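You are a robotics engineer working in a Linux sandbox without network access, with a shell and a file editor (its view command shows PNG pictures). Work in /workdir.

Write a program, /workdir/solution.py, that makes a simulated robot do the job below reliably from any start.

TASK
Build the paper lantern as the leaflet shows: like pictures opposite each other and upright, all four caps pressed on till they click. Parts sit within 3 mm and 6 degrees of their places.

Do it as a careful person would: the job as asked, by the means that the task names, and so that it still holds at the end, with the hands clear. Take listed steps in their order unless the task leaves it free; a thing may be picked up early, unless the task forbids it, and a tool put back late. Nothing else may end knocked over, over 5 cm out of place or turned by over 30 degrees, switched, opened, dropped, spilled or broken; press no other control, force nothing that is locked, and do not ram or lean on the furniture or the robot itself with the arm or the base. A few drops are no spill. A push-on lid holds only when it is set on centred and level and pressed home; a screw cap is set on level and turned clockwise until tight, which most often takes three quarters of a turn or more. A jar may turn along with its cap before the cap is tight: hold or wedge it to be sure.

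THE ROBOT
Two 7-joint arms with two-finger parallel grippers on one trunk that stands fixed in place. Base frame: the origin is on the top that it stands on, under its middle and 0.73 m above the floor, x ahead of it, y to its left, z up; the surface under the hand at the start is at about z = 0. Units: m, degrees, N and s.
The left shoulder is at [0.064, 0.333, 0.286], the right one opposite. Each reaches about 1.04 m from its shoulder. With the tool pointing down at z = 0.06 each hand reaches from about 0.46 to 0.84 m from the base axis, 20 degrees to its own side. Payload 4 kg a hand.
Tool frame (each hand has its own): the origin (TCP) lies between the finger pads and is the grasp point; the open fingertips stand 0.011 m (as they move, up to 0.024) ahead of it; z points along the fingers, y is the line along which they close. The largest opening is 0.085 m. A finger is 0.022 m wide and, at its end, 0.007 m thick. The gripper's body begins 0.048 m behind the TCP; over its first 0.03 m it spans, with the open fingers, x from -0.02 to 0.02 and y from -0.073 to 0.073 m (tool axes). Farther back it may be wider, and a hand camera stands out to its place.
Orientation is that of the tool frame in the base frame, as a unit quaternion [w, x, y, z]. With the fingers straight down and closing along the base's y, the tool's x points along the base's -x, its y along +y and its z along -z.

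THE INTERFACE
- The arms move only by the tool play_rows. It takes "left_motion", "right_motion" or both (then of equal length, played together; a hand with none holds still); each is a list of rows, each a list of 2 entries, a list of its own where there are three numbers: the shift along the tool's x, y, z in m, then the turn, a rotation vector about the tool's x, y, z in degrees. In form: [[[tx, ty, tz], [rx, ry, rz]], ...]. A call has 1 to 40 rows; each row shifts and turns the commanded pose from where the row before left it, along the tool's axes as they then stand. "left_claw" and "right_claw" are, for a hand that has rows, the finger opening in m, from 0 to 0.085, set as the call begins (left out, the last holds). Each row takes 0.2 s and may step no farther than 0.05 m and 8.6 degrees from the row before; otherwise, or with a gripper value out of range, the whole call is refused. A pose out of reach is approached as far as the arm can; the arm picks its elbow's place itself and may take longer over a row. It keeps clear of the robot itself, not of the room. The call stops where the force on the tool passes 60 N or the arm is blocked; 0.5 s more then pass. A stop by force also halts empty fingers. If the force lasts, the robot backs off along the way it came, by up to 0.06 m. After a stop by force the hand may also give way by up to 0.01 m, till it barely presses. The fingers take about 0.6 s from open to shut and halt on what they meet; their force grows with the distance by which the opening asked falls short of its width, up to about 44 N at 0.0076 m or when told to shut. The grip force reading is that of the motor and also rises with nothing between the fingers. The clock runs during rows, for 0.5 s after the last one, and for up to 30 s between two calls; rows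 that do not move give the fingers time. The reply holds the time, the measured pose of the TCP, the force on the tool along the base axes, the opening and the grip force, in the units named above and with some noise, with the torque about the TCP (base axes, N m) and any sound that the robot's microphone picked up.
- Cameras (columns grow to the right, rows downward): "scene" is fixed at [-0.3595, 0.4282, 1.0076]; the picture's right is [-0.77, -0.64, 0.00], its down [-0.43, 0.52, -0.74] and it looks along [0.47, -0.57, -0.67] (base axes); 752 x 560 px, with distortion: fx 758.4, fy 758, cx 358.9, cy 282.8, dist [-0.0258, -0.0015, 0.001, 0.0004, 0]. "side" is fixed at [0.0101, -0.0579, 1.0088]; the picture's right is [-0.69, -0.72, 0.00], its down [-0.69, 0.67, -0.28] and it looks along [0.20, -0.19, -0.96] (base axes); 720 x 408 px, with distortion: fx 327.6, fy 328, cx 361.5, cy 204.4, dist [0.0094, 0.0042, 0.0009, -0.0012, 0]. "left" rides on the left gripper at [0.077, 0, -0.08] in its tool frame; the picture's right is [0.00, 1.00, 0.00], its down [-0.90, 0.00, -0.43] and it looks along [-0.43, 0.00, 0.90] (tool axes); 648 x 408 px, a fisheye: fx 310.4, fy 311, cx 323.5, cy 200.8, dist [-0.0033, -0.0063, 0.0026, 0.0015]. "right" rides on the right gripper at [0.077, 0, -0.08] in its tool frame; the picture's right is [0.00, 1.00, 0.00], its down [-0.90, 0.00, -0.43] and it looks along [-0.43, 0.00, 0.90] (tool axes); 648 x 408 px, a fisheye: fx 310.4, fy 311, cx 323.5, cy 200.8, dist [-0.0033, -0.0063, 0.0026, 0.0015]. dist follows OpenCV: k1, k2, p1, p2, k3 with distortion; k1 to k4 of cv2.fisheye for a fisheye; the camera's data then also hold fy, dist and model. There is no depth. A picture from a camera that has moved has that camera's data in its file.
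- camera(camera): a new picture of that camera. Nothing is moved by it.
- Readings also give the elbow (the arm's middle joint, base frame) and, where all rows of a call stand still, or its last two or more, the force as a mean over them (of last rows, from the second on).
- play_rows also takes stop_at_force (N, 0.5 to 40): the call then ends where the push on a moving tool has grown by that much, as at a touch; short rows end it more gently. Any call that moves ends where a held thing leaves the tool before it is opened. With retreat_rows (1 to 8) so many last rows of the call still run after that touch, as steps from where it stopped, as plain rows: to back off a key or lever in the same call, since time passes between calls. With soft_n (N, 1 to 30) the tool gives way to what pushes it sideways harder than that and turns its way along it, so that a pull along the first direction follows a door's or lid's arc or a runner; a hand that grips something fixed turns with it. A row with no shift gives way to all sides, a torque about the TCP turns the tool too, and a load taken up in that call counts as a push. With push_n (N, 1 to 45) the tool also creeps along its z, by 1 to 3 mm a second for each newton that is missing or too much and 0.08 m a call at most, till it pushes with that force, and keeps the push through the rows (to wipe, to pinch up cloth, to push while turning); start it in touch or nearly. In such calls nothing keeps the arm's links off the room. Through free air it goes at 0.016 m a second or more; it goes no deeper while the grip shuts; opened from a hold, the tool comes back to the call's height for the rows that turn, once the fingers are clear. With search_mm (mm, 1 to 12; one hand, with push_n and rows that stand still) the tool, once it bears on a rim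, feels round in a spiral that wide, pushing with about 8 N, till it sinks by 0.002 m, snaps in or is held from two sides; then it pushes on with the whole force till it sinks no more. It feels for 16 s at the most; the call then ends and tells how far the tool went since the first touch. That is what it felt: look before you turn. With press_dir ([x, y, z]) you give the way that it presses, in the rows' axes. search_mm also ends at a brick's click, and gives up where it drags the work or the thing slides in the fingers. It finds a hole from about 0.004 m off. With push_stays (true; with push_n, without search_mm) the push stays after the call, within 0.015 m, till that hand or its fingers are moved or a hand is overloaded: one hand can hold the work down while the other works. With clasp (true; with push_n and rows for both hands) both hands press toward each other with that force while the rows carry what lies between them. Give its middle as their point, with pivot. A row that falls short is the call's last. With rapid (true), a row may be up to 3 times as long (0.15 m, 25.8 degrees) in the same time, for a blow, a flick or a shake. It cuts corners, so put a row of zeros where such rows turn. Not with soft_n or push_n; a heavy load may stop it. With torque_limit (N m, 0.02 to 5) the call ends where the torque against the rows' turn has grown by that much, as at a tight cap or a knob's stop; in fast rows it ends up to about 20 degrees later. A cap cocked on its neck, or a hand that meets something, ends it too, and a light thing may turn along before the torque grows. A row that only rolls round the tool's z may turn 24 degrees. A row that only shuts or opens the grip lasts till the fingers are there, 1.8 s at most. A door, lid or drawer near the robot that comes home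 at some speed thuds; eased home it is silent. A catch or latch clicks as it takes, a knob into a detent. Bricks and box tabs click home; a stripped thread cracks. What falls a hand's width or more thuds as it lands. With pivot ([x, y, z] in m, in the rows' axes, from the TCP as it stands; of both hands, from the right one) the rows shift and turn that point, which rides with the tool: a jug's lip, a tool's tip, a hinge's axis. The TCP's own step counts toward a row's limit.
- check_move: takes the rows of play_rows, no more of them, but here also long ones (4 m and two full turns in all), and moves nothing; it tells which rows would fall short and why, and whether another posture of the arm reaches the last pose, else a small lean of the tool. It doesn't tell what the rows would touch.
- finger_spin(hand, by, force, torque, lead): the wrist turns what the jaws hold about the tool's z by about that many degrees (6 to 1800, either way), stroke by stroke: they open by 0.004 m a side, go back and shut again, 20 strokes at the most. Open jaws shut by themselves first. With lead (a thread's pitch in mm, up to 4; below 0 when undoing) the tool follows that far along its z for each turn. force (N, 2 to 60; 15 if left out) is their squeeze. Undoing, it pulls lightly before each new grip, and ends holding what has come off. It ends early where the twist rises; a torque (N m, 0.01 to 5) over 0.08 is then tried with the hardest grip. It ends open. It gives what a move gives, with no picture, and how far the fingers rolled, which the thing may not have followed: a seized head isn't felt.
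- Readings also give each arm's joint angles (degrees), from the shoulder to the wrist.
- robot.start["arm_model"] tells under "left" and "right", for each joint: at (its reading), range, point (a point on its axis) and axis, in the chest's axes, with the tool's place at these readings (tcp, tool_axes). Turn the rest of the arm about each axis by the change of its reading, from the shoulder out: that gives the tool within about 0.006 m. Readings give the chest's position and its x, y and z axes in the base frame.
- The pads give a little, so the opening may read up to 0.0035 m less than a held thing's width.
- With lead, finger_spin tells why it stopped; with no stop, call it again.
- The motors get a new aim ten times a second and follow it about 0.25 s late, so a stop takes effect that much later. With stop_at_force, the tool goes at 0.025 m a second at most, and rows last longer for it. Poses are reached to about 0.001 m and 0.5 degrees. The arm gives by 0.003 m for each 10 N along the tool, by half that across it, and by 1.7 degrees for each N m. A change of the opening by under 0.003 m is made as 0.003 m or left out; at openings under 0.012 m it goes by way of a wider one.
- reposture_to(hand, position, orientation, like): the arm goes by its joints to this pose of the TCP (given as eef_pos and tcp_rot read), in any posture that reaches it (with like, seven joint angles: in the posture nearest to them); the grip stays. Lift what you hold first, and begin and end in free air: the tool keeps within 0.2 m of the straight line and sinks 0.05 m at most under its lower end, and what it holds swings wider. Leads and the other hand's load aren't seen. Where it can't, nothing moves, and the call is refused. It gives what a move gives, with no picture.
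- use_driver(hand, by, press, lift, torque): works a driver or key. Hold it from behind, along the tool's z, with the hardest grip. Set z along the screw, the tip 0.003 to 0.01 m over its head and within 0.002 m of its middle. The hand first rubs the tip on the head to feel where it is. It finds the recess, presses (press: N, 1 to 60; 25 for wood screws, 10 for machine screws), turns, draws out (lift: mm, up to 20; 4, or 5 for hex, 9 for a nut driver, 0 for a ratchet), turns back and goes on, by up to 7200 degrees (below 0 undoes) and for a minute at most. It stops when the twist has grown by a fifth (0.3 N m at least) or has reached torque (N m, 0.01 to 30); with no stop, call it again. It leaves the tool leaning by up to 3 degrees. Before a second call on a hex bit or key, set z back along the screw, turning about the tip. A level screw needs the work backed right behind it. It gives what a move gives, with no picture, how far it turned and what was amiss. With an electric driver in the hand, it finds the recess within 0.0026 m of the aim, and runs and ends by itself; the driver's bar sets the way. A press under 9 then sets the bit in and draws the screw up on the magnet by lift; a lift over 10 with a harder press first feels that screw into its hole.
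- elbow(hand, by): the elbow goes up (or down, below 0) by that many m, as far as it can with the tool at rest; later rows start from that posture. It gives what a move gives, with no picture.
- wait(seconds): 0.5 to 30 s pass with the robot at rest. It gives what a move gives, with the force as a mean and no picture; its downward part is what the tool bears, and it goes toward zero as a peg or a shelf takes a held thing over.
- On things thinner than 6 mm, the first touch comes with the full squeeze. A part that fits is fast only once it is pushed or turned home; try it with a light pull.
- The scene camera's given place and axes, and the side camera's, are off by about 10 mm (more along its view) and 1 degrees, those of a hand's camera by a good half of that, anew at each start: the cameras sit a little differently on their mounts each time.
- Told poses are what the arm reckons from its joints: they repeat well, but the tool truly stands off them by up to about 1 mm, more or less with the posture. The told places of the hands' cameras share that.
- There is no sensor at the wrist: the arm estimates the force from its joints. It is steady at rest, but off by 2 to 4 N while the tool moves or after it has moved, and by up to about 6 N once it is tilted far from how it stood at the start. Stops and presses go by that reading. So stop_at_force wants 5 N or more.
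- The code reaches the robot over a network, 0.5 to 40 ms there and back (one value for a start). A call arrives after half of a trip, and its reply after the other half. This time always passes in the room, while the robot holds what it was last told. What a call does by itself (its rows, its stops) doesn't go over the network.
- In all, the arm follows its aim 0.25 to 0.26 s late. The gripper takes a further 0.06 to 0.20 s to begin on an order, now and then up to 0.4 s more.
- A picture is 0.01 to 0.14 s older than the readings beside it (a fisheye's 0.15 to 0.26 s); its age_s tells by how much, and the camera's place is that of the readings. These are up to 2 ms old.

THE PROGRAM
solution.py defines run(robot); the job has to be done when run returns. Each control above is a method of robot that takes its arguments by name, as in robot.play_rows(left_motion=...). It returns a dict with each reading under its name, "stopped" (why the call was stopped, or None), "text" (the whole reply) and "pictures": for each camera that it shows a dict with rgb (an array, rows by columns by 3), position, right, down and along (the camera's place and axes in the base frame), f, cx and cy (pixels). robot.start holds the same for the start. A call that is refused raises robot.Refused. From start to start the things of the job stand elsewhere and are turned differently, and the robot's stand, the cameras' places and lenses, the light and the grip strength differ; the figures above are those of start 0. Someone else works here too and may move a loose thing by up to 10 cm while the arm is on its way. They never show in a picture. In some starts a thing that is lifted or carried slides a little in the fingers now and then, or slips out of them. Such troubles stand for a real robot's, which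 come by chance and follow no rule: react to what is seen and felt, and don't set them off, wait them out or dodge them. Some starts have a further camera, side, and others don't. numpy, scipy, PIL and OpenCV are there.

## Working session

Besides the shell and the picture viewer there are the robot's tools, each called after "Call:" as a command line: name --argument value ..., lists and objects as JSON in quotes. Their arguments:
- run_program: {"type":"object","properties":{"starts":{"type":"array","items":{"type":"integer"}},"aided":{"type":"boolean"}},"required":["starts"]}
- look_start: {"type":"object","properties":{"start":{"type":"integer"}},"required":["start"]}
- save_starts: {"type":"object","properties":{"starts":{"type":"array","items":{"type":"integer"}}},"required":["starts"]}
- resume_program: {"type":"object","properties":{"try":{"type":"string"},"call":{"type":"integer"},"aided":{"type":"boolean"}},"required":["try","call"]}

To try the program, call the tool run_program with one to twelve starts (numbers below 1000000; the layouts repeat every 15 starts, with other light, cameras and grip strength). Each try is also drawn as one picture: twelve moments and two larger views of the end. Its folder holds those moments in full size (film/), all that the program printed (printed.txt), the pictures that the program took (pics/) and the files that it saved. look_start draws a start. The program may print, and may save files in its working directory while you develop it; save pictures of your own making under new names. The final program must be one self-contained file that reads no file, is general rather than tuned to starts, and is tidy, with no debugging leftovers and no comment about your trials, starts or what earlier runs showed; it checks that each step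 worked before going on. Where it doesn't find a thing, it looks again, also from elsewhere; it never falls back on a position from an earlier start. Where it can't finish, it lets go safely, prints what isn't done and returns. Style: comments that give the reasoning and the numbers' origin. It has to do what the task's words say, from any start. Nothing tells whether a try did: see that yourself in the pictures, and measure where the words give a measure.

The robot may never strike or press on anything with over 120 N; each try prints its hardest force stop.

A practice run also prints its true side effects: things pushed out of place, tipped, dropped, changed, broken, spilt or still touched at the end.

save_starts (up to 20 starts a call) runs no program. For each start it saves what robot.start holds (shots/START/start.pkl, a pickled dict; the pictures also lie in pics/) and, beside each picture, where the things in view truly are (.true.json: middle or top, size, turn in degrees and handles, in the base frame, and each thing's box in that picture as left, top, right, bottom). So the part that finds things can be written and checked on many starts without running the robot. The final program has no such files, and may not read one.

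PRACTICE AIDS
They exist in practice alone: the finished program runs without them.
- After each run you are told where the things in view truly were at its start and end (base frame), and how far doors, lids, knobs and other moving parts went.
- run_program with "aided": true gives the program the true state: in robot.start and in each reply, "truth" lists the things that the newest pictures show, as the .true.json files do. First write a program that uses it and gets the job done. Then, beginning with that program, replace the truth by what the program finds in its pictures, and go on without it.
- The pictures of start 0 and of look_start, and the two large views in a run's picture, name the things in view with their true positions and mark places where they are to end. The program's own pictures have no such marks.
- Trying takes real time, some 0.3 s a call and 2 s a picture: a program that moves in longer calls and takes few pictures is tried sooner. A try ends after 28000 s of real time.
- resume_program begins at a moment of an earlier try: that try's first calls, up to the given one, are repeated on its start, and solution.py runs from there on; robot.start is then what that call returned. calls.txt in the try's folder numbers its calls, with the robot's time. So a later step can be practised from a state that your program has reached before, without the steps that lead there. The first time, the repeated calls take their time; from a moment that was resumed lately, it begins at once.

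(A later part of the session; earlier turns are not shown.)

```bash
cd /workdir; cat src/50_hands.py; cat src/60_cell.py
```

```text
# ----------------------------------------------------------------------------------------- moving

STILL = [[0, 0, 0], [0, 0, 0]]
FULLY_OPEN = 0.085
CAMERA = (0.077, 0, -0.08)      # in the tool frame


def spaced(poses, pace, twist=8.0):
    """Poses along a path, evenly spaced at no more than pace and twist, without its start."""
    steps = np.array([step_between(a, b) for a, b in zip(poses, poses[1:])])
    effort = np.maximum(length(steps[:, :3]) / pace, np.degrees(length(steps[:, 3:])) / twist) + 1e-9
    marks = np.r_[0, np.cumsum(effort)]
    at = np.interp(np.linspace(0, marks[-1], int(marks[-1]) + 2)[1:], marks, np.arange(len(marks)))
    whole = np.minimum(at.astype(int), len(steps) - 1)
    return [poses[i] @ nudge(steps[i] * share) for i, share in zip(whole, at - whole)]


def rows_through(poses):
    steps = [step_between(a, b) for a, b in zip(poses, poses[1:])]
    return [[step[:3].tolist(), np.degrees(step[3:]).tolist()] for step in steps]


class Hand:
    """One arm with its gripper and camera."""

    def __init__(self, cell, side):
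        self.cell, self.side = cell, side
        self.arm = Arm(cell.robot.start['arm_model'][side], np.array(cell.robot.start['chest position']))
        self.outward = np.sign(self.arm.foot[1])
        self.mount, self.doubt = np.eye(4), 0.008       # the camera's error, and what may be left of it
        self.held = self.grip = None                    # the thing in the fingers, the tool's pose in its frame
        self.gripped = None                             # the opening at which the fingers shut on it
        self.barred = []                                # tool poses that the arm has failed to take

    def reading(self, name):
        return self.cell.readings[f'{self.side}_{name}']

    @property
    def tool(self):
        pose = shift(*self.reading('eef_pos'))
        pose[:3, :3] = Rotation.from_quat(np.roll(self.reading('tcp_rot'), -1)).as_matrix()
        return pose

    @property
    def joints(self):
        return np.array(self.reading('joint angles')) * self.arm.signs

    @property
    def other(self):
        return next(hand for hand in self.cell.hands if hand is not self)

    def avoids(self, tool):
        return any(near(tool, barred, 0.008, 12) for barred in self.barred)

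    def raised(self, swing, roll=0.0):
        """A posture with the fingers 0.45 m up, well over the leaflet, the tallest thing."""
        return np.array([swing, 5, 0, 75, 0, 100, roll], float)

    @property
    def parked(self):
        return self.raised(75 * self.outward)

    def room(self, without=(), planning=False):
        """This arm's surroundings; for planning ahead, the other arm counts as parked."""
        things = [thing for thing in self.cell.things if thing is not self.held and thing not in without]
        other = self.other.parked if planning else self.other.joints
        return Room(self.arm, [*things, *self.cell.fences.values(), *self.cell.border], self.other.arm, other)

    def tool_balls(self, opening=None):
        """The hand with what it holds, its fingers both as they stand and at another opening."""
        balls = [hand_balls(gap) for gap in (self.reading('opening'), opening) if gap is not None]
        return np.vstack(balls + ([] if self.held is None else [held_balls(self.held, self.grip)]))

    def balls(self):
        """The whole arm as it stands."""
        own = hand_balls(self.reading('opening'))
        points, radii = self.arm.balls(self.joints, own)
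        points[:len(own)] = carry(self.tool, own[:, :3])
        column = np.c_[np.linspace(self.arm.foot, self.arm.shoulder, 9), np.full(9, 0.048)]
        return np.vstack([np.c_[points, radii], column])

    def look(self):
        picture = self.cell.robot.camera(camera=self.side)['pictures'][self.side]
        mast = [np.c_[np.linspace(a, b, 30), np.full(30, radius)] for a, b, radius in Room.MAST]
        return View(picture, self, np.vstack([self.balls(), self.other.balls(), *mast]))

    # -------------------------------------------------------------------------------- rows

    def command(self, control, **arguments):
        """Makes a call that moves this hand and tells whether it was stopped. A held thing has to be there still."""
        stopped = self.cell.call(control, **arguments)['stopped'] or ''
        if self.held is not None:
            self.held.pose = self.tool @ inverse(self.grip)
            if 'left the tool' in stopped or not self.holds(self.held):
                thing, self.held = self.held, None
                self.cell.lose(thing)
                raise Trouble(f'the {thing.kind} slipped out of the {self.side} hand')
        return bool(stopped)

    def play(self, rows, opening=None, **guards):
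        """Plays rows and tells whether they were stopped."""
        claw = {} if opening is None else {f'{self.side}_claw': float(np.clip(opening, 0, FULLY_OPEN))}
        return any(self.command('play_rows', **{f'{self.side}_motion': rows[first:first + 40]}, **claw, **guards)
                   for first in range(0, len(rows), 40))

    def holds(self, thing):
        """The pads give by up to 3.5 mm, and the motor must be pressing."""
        width = HANDLING[thing.kind].width
        return max(0.0008, width - 0.005) < self.reading('opening') < width + 0.004 and self.reading('grasp_force') > 6

    def set_fingers(self, opening):
        self.play([STILL] * 2, opening)

    def grasp(self, thing, grip):
        """Shuts the fingers on a thing, which then sits midway between them."""
        self.play([STILL] * 4, 0)
        if not self.holds(thing):
            raise Trouble(f'the fingers did not get hold of the {thing.kind}')
        self.held, self.grip, self.gripped, thing.seat = thing, grip, self.reading('opening'), None

    def straight(self, target, pace=0.03):
        if self.play(rows_through([self.tool, *spaced([self.tool, target], pace)])):
            raise Trouble(f'the {self.side} hand was stopped: {self.cell.readings["stopped"]}')

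    def settle(self, target):
        """Goes to a pose close by, and takes out what the joints' friction leaves over."""
        for _ in range(4):
            if not near(self.tool, target, 0.00035, 0.25):
                self.straight(target, 0.015)
        if not near(self.tool, target, 0.002, 1.5):
            raise OutOfReach(f'the {self.side} hand does not come to its place')

    def feel(self, target, force):
        """Goes toward a pose slowly, and tells whether it was stopped by a touch."""
        return self.play(rows_through([self.tool, *spaced([self.tool, target], 0.005)]), stop_at_force=force)

    def creep(self, target, force):
        """Goes down in steps of 1.5 mm, and tells whether it met something.

        The force is read at rest, where it is good to 1 N, so this feels a far lighter touch.
        """
        forces = []
        for row in rows_through([self.tool, *spaced([self.tool, target], 0.0015)]):
            self.play([row, STILL, STILL])
            forces.append(self.reading('contact_force')[2])
            if forces[-1] - np.median(forces) > force:
                return True
        return False

    def can_follow(self, poses):
        """Asks the robot whether it can take the tool through these poses from where it is."""
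        poses = [self.tool, *poses]
        reply = self.cell.robot.check_move(**{f'{self.side}_motion': rows_through(poses)})
        return 'every row is in reach' in reply['text']

    # -------------------------------------------------------------------------------- paths

    def posture(self):
        """The elbow-up posture for the tool's present pose, its roll counted as the wrist stands."""
        q = self.arm.solve(self.tool)
        q[6] = self.joints[6] + wrap(q[6] - self.joints[6])
        return q

    def travel(self, target, opening=None):
        """Takes the tool to a pose along a free path; the fingers open or shut on the way."""
        legs = self.room().route(self.posture(), self.arm.solve(target), self.tool_balls(opening), self.held)
        if legs is None or self.avoids(target):
            raise OutOfReach(f'no free path for the {self.side} hand')
        legs[0][0], legs[-1][-1] = self.tool, target
        if not self.can_follow(thinned(np.vstack(legs))):
            raise OutOfReach(f'the {self.side} arm cannot follow its path')
        # The motors lag, so the tool rests for a row between legs rather than cut the corner.
        pace = 0.045 if self.held is None else 0.03
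        rows = [row for leg in legs for row in rows_through([leg[0], *spaced(leg, pace)]) + [STILL]]
        if self.play(rows, opening) or not near(self.tool, target, 0.012, 6):
            self.barred.append(target)
            self.cell.doubted = place_of(self.tool)
            raise Trouble(f'the {self.side} hand did not arrive: {self.cell.readings["stopped"]}')

    def reposture(self, q):
        """Goes by the joints to a raised posture; this undoes the drift of the elbow in rows.

        The tool may leave the straight line by 0.2 m only, so a long swing is made in parts.
        """
        self.rise()
        start = self.raised(*self.posture()[[0, 6]])
        for stop in np.linspace(start, q, int(abs(q[0] - start[0]) // 75) + 2)[1:]:
            tool = self.arm.chain(stop)[2]
            self.command('reposture_to', hand=self.side, position=place_of(tool).tolist(),
                         orientation=np.roll(Rotation.from_matrix(tool[:3, :3]).as_quat(), 1).tolist(),
                         like=(stop * self.arm.signs).tolist())

    def rise(self):
        """Takes the hand up to where it may move by its joints, as that can sink by 0.05 m."""
        if carry(self.tool, self.tool_balls()[:, :3])[:, 2].min() > 0.33 and lean_of(self.tool) < 35:
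            return
        q = self.posture()
        for swing, roll in itertools.product((0, -25, 25), (q[6], 0.7 * q[6])):
            try:
                return self.travel(self.arm.chain(self.raised(np.clip(q[0] + swing, -150, 150), roll))[2])
            except OutOfReach:
                continue
        self.straight(shift(z=max(0.03, 0.37 - self.tool[2, 3])) @ self.tool)

    def park(self):
        if np.abs(self.joints - self.parked).max() > 10:
            try:
                self.reposture(self.parked)
            except OutOfReach:
                self.travel(self.arm.chain(self.parked)[2])

    def go(self, target, opening=None):
        """Takes the tool to a pose, by way of a fresh posture if the present one does not serve."""
        self.other.park()
        if self.held is not None or abs(self.joints[2]) < 45:
            try:
                return self.travel(target, opening)
            except OutOfReach:
                pass
        q = self.arm.solve(target)
        self.reposture(self.raised(np.clip(q[0] * self.outward, -70, 150) * self.outward, q[6]))
        self.travel(target, opening)

    def aim_at(self, target, distance, opening, slant=0.0, bearing=0.0, roll=None):
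        """Aims the fingers at a point and tells whether the hand got there. They point straight down
        as nearly as the arm can, or else the camera looks from slant degrees toward bearing.
        """
        grid = np.array([(s, b, r, d) for s in (0, 12, 24, 36, 48) for b in (ROUND if s else [0])
                         for r in ROUND for d in (distance, 1.4 * distance)], float)
        back = np.tile(np.eye(4), (len(grid), 1, 1))
        back[:, 2, 3] = -grid[:, 3]
        poses = shift(*target) @ turn('z', grid[:, 1]) @ turn('y', grid[:, 0]) @ turn('z', grid[:, 2]) @ DOWN @ back
        q = self.arm.solve(poses)
        wished = (turn('z', bearing) @ turn('y', slant))[:3, 2]
        sight = unit(carry(poses, [CAMERA if slant else (0, 0, 0)])[:, 0] - target)
        costs = np.degrees(np.arccos(np.clip(sight @ wished, -1, 1))) + 0.15 * grid[:, 0] + 12 * (grid[:, 3] > distance)
        costs += 0.03 * np.abs(q[:, 6] - self.joints[6]) if roll is None else 0.4 * np.abs(q[:, 6] - roll)
        costs += np.maximum(0, 10 - self.arm.slack(q))
        poses = poses[np.argsort(costs)]
        for pose in poses[self.room(planning=True).allows(poses, self.tool_balls(opening), 0.02)][:6]:
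            try:
                self.go(pose, opening)
                return True
            except OutOfReach:
                continue
        return False

    def view_of(self, target, distance, slant=0.0, bearing=0.0, roll=None):
        """A picture of a point, or None."""
        if self.aim_at(target, distance, FULLY_OPEN if self.held is None else None, slant, bearing, roll):
            return self.steady_look()
        return None

    def steady_look(self):
        """A picture is up to 0.26 s older than its pose, so the arm first comes to rest."""
        self.play([STILL])
        return self.look()


def thinned(poses, count=30):
    """No more than count poses of a path, its end among them."""
    return list(poses[np.unique(np.linspace(0, len(poses) - 1, count + 1).round().astype(int))[1:]])


# ------------------------------------------------------------------------------- knowing the table

def modelled(kind, pose=np.eye(4)):
    """A thing at a pose; a rack comes with its four parts."""
    thing = Thing(kind, pose)
    return [thing] + [Thing(part, seat.pose, seat) for part, seats in thing.seats.items() for seat in seats
                      if kind != 'base']


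def border_of(table):
    """The space beyond the table's edges, up to the height of a railing. A hand may overhang an edge by 0.05 m."""
    reach = table.solids[0].half[:2] + 0.05
    return Thing('border', table.pose, solids=[block((1, 3, 0.2), (reach[n % 2] + 0.5, 0, 0), 'table', turn('z', yaw))
                                               for n, yaw in enumerate(QUARTERS)])


def stands_in(part, seat):
    """Whether a part sits right in a seat, judged at its middle."""
    middle = shift(*place_of(part.solids[0].frame) * (0, 0, 1))
    offs = np.array([step_between(home @ middle, part.pose @ middle) for home in seat.pose @ twins_of(part)])
    return (np.abs(np.c_[offs[:, :3], np.degrees(offs[:, 3:])]) < LEEWAYS.get(part.kind, LEEWAY)).all(1).any()


def groove_signs(views, post, things):
    """For the post's faces toward +x, +y, -x and -y: how much darker the middle is, and how well seen."""
    sums, weights = np.zeros(4), np.zeros(4)
    heights = np.linspace(0.06, SHOULDER - 0.006, 14)
    for view, (number, yaw) in itertools.product(views, enumerate(QUARTERS)):
        face = post.pose @ turn('z', yaw)
        toward = carry(inverse(face), [view.eye])[0]
        facing = toward[0] / np.hypot(*toward[:2])
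        points = carry(face, [(0.01, y, z) for z in heights for y in (-0.0066, 0, 0.0066)])
        seen = view.sees(points, things).reshape(-1, 3).all(1)
        if facing > 0.4 and toward[0] > 0.035 and seen.sum() > 2:
            light = np.log(sample(view.image, view.pixels(points).reshape(-1, 3, 2)).mean(-1)[seen])
            weight = facing ** 2 * seen.sum() * toward[0] / length(toward - (0, 0, 0.1)) ** 2
< truncated lines 301-439 >
...one counts.
        """
        found, cell = [], 0.012 if kind == 'leaflet' or rough else 0.006 if kind in PERIODS else 0.004
        for pose, score in Map(views, self.things, (0.3, 0), 0.9, cell).candidates(modelled(kind), 2 * count + 1):
            group = modelled(kind, pose)
            if rough:
                found.append((score * filling(views, group, self.things + group)[0], group))
            elif score > 0.5:
                agrees = best_fit(views, group, self.things + group, [(pose, FLAT, 10)])
                if agrees > (0.25 if kind == 'leaflet' else 0.4) and self.stands_out(views, group):
                    found.append((score ** 2 * agrees, group))
        for _, group in sorted(found, key=lambda entry: -entry[0]):
            if count and all(length(group[0].place - thing.place) > 0.018 for thing in self.all(kind)):
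                self.things += group
                count -= 1

    def large_things(self):
        return [Guess(self.family(thing)) for thing in self.things if thing.kind in PERIODS]

    def level_cameras(self, views):
        """A first calibration: the pictures of the large things have to agree with each other."""
        for kind in PERIODS:
            self.search(kind, 1, views, rough=True)
        for reach in (24, 12):
            fit(views, self.large_things(), self.things, reach, self.hands)
        self.things = []

    def survey(self):
        """Finds everything. Large things come first: they calibrate the cameras for the small ones."""
        for hand in self.hands:
            hand.rise()
        for hand in sorted(self.hands, key=lambda hand: -hand.tool[1, 3] * hand.outward):
            hand.park()
        views = []
        for sweep in SWEEPS:
            views += self.sweep(*sweep)
            if self.hands[0].doubt > 0.005:
                self.things = []
                self.level_cameras(views)
            for kind in PERIODS:
                if not self.all(kind):
                    self.search(kind, 1, views)
            if self.all('base'):
                if self.hands[0].doubt > 0.005:
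                    self.calibrate(views)
                for kind in KIT:
                    if len(self.all(kind)) < KIT[kind]:
                        self.search(kind, KIT[kind] - len(self.all(kind)), views)
            missing = [kind for kind, count in KIT.items() if len(self.all(kind)) < count]
            if not missing:
                self.table = Map(views, self.things, (0.3, 0), 1.1, 0.01).table()
                self.border = [border_of(self.table)]
                self.spots = Map(views, [], (0.4, 0), 0.6, 0.02).bare_spots()
                return
        raise Stuck('not found: ' + ', '.join(missing))

    def calibrate(self, overview):
        """Finds how the cameras really sit on the hands.

        Rolling the wrist swings a mount's error round while the things stay put, which tells the
        two apart; two distances tell a shift of the camera from a tilt.
        """
        fit(overview, self.large_things(), self.things, 10, self.hands)
        flat = [Guess([thing]) for thing in self.all('base') + self.all('crown')]
        for hand in self.hands[::-1]:
            target = self.base.place + (0, 0, BASE_TOP)
            views = [hand.view_of(target, distance, roll=roll) for distance, roll in
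                     ((0.27, 130), (0.13, 135), (0.13, 45), (0.13, -45), (0.13, -135), (0.27, -50))]
            overview += filter(None, views)
            for reach in (12, 5):
                fit([view for view in overview if view.hand is hand], flat, self.things, reach, [hand])
            hand.doubt = 0.003
        fit(overview, self.large_things(), self.things, 8)

    def inspect(self, kind):
        """Looks at a rack from its sides until all of its parts are known."""
        rack, views = self.all(kind + ' rack')[0], []
        for side in (45, 225, 135, 315, 0, 180) if kind == 'post' else (90, 270, 60, 240, 120, 300):
            views += self.look_round(rack.place + (0, 0, 0.11), 0.14, [yaw_of(rack.pose) + side], 45)
            if not self.verify(views, rack):
                self.review(rack.place)
                views = []
            if len(views) > 1:
                fit(views, [Guess([rack])] + [Guess([part], PLAY[kind], part.pose) for part in self.all(kind)],
                    self.things)
                unread = [part for part in self.all(kind) if not self.read(views, part)]
                pictures = [part.picture for part in self.all(kind) if part not in unread]
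                if kind == 'panel' and len(unread) == 1 and len(set(pictures)) == 2:
                    unread.pop().picture = min(pictures, key=pictures.count)        # there are two of each
                if not unread:
                    return
        raise Stuck(f'could not tell the {kind}s apart')

    def read(self, views, part):
        """Reads which way round a post stands, or what a panel shows. Tells whether that is certain."""
        if part.kind == 'post':
            signs, weights = groove_signs(views, part, self.things)
            votes = np.clip(signs / GROOVE_DARK - 1, -1, 1) * weights / (weights + 5)
            scores = votes + np.roll(votes, -1)
            certain = np.diff(np.sort(scores))[-1] > 0.5
            part.pose = part.pose @ turn('z', 90 * scores.argmax() * certain)
            return certain
        if part.kind == 'panel':
            picture = picture_on(views, part, self.things)
            part.picture = picture or part.picture
            return picture is not None
        return True

    # ----------------------------------------------------------------------------- second looks

    def verify(self, views, thing):
        """Corrects a thing by pictures, and tells whether it is still there; if not, it is lost.

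        What the pictures show too little of is left as it is. A dark part on the dark crown or base
        has little outline to agree with.
        """
        group, before = self.family(thing), thing.pose
        if filling(views, group, self.things)[1] < SPECK:
            return True
        if thing.host is None:
            there = best_fit(views, group, self.things, [(before, STEADY, 5), (before, FLAT, 12)]) > 0.4
        else:
            ways = self.ways_home(thing, before) if thing.host is self.base else [(before, PLAY[thing.kind], 4)]
            score = best_fit(views, group, self.things, ways + [(before, ASKEW, 10)], before, bonus=0.2)
            there = score > (0.5 if thing.tone == 'pale' else 0.3)
            if thing.kind == 'post' and not thing.built_in:
                self.read(views, thing)
            self.take_seat(thing)
        if not there:
            self.lose(thing)
        return there

    def review(self, place):
        """Looks again at the loose things round a place, and finds those that are lost.

        What has fallen is sought first, as it may cover things that are still in their places.
        What is built in counts as loose until panels hold the posts and hide the candle.
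        """
        views = self.look_round(place * (1, 1, 0) + (0, 0, 0.05), 0.22, (180, 60, 300))
        walled = any(panel.built_in for panel in self.all('panel'))
        loose = [thing for thing in self.things if (thing.kind in HANDLING or thing.seats)
                 and not (thing.built_in and walled) and all(thing is not hand.held for hand in self.hands)
                 and length((thing.place - place)[:2]) < 0.25]
        self.find_lost(views, [])
        for thing in sorted(loose, key=lambda thing: thing.host is not None):
            if thing in self.things:
                self.verify(views, thing)
        self.find_lost(views, SWEEPS)
        if self.lost:
            raise Stuck(f'a {self.lost[0][0].kind} is nowhere to be seen')
        self.doubted = None

    def find_lost(self, views, sweeps):
        for group in sorted(self.lost, key=lambda group: -group[0].radius):
            if self.find(group, views, sweeps):
                self.lost.remove(group)
                self.fences.pop(group[0], None)

    def find(self, group, views, sweeps):
        """Looks for a lost thing, round its last place and then in sweeps all over; tells whether it was found.

        Only when a clear find cannot be had will a poorer one do.
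        """
        thing, last = group[0], group[0].pose
        for sweep, least in zip((None, *sweeps), (0.6, 0.6, 0.52, 0.45)):
            views = views + self.sweep(*sweep) if sweep else views
            masked = [other for other in self.things
                      if other.tone == thing.tone or other.kind == 'leaflet' or thing.seats]
            area = Map(views, masked, *(((0.3, 0), 0.9, 0.006) if sweep else (place_of(last), 0.3, 0.004)), self.table)
            if thing.seats:
                move_group(group, on_table(0, 0, yaw_of(last) - PERIODS[thing.kind] / 2))
                poses = [pose @ thing.pose for pose, _ in area.candidates(group, 3)]
            else:
                poses = [pose for pose, _, _ in self.ways_home(thing, last)]
                poses += area.landings(thing, self.things, 0.06 if sweep else 0.22)
                if thing.kind == 'cap' and not sweep:
                    poses.append(self.on_crown(views, thing))
            self.things += group
            found = False
            try:
                tried = [(self.try_at(views, group, pose), thing.pose) for pose in poses]
                for score, pose in sorted(tried, key=lambda pair: -pair[0]):
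                    move_group(group, pose)
                    if found := score > 0.25 and self.has_room(thing) and self.confirm(group, least):
                        return True
            finally:
                if not found:
                    self.things = [other for other in self.things if other not in group]
                    move_group(group, last)
        return False

    def ways_home(self, part, pose):
        """Ways to fit a part had it dropped from a pose straight into a free seat."""
        return [(min(seat.pose @ turn('z', QUARTERS), key=lambda home: apart(home, pose)[1]),
                 SNUG if host is self.base else PLAY[part.kind], 4)
                for host in self.things for seat in host.seats.get(part.kind, ())
                if length((seat.pose - pose)[:2, 3]) < 0.015
                and all(other.seat is not seat for other in self.things if other is not part)]

    def on_crown(self, views, cap):
        """The likeliest pose of a cap had it fallen onto the crown, where its colour does not give it away."""
        poses = self.all('crown')[0].pose @ on_bars(*np.arange(-0.06, 0.06, 0.01)) @ shift(z=CROWN_THICK / 2)
        ways = [(pose, FLAT, 6) for pose in poses
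                if all(length(place_of(pose) - other.place) > 0.025 for other in self.all('cap'))]
        best_fit(views, [cap], self.things + [cap], ways, bonus=0)
        return cap.pose

    def try_at(self, views, group, pose):
        """Fits a thing near a pose, in each attitude that it could be mistaken in, and gives its agreement.

        It lies flat on the table or, a cap, on the crown. Any other pose has to agree better: a little
        if a known thing props it or it rocks on its dome, much if not.
        """
        thing, others, results = group[0], [other for other in self.things if other not in group], []
        middle = shift(*place_of(thing.solids[0].frame))
        about = shift(*place_of(pose @ middle)) if thing.kind == 'cap' else pose @ middle
        if thing.kind in ('crown', 'panel') and pose[2, 2] < 0:     # either way up, these have the same outline
            about = about @ turn('y', 180)
        ground = (CROWN_SEAT + CROWN_THICK) * (thing.kind == 'cap' and pose[2, 3] > CROWN_SEAT)
        for start in about @ np.array(ATTITUDES.get(thing.kind, [np.eye(4)])) @ inverse(middle):
            flat = shift(z=ground) @ thing.laid_flat(start)
            results.append((best_fit(views, group, self.things, [(flat, FLAT, 12)]), thing.pose))
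            if not thing.seats and results[-1][0] < 0.8:
                score = best_fit(views, group, self.things, [(start, FREE, 12)])
                propped = gaps_to(others, carry(thing.pose, thing.skin(0.008)), 0, table=False).min() < 0.004
                rocks = thing.kind == 'cap' and thing.pose[2, 2] < -0.25 and thing.lowest < ground + 0.002
                if thing.lowest > -0.002:
                    results.append((score - (0.05 if propped or rocks else 0.2), thing.pose))
        score, pose = max(results, key=lambda result: result[0])
        if ways := self.ways_home(thing, pose):
            seated = best_fit(views, group, self.things, ways, pose)
            if seated > score - 0.15:       # a seat draws in what falls close to it
                return seated
        move_group(group, pose)
        return score

    def confirm(self, group, least):
        """Takes close pictures of a thing that seems to be found, and tells whether it is that thing."""
        thing = group[0]
        across = np.degrees(np.arctan2(thing.pose[1, 2], thing.pose[0, 2])) + 90
        distance = 0.28 if thing.seats else 0.11 if thing.kind == 'cap' else 0.15
        views = self.look_round(thing.middle, distance, across + np.array(QUARTERS))
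        if self.try_at(views, group, thing.pose) < least or not self.stands_out(views, group):
            return False
        for bearing in (45, 225, 135, 315):
            if not self.read(views, thing):
                views += self.look_round(thing.middle, 0.12, [across + bearing], 55)
        self.take_seat(thing)
        return True


END_FOR_END = [np.eye(4), turn('x', 180)]
ATTITUDES = {'post': END_FOR_END, 'candle': END_FOR_END,        # a cap is nearly a ball to the cameras
             'cap': END_FOR_END + [turn('z', yaw + tilt) @ turn('x', tilt)
                                   for tilt, step in ((90, 45), (118, 45), (150, 90)) for yaw in range(0, 360, step)]}
KIT = {'leaflet': 1, 'panel rack': 1, 'post rack': 1, 'base': 1, 'crown': 1, 'candle': 1, 'cap': 4}
SWEEPS = [(0.36, (-62, -20, 25, 70)), (0.5, (-40, 0, 45, 90)), (0.27, (-70, -35, 5, 50, 110))]     # radius, swings
SNUG = (0.0007, 0.0007, 0.0003, 0.5, 0.5, 0.7)      # the play of a part in the lantern
ASKEW = (0.002, 0.002, 0.006, 3, 3, 3)      # a part that did not go home
# How far a part may seem to be off in its seat. A cap stands 2 mm proud until it is pressed. A panel's
# foot lies in shade, which blurs its height and its lean; between two posts it can only be in their grooves.
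LEEWAY = (0.003, 0.003, 0.003, 5, 5, 5)
LEEWAYS = {'cap': (0.003, 0.003, 0.006, 5, 5, 5), 'panel': (0.004, 0.004, 0.008, 10, 5, 5)}
GROOVE_DARK = 0.4       # about half of what a groove is darker than the wood beside it, as a logarithm
PLAY = {'post': (0.001, 0.001, 0, 0.7, 0.7, 2), 'panel': (0.002, 0.001, 0, 2, 0, 0.7)}      # in their racks
```

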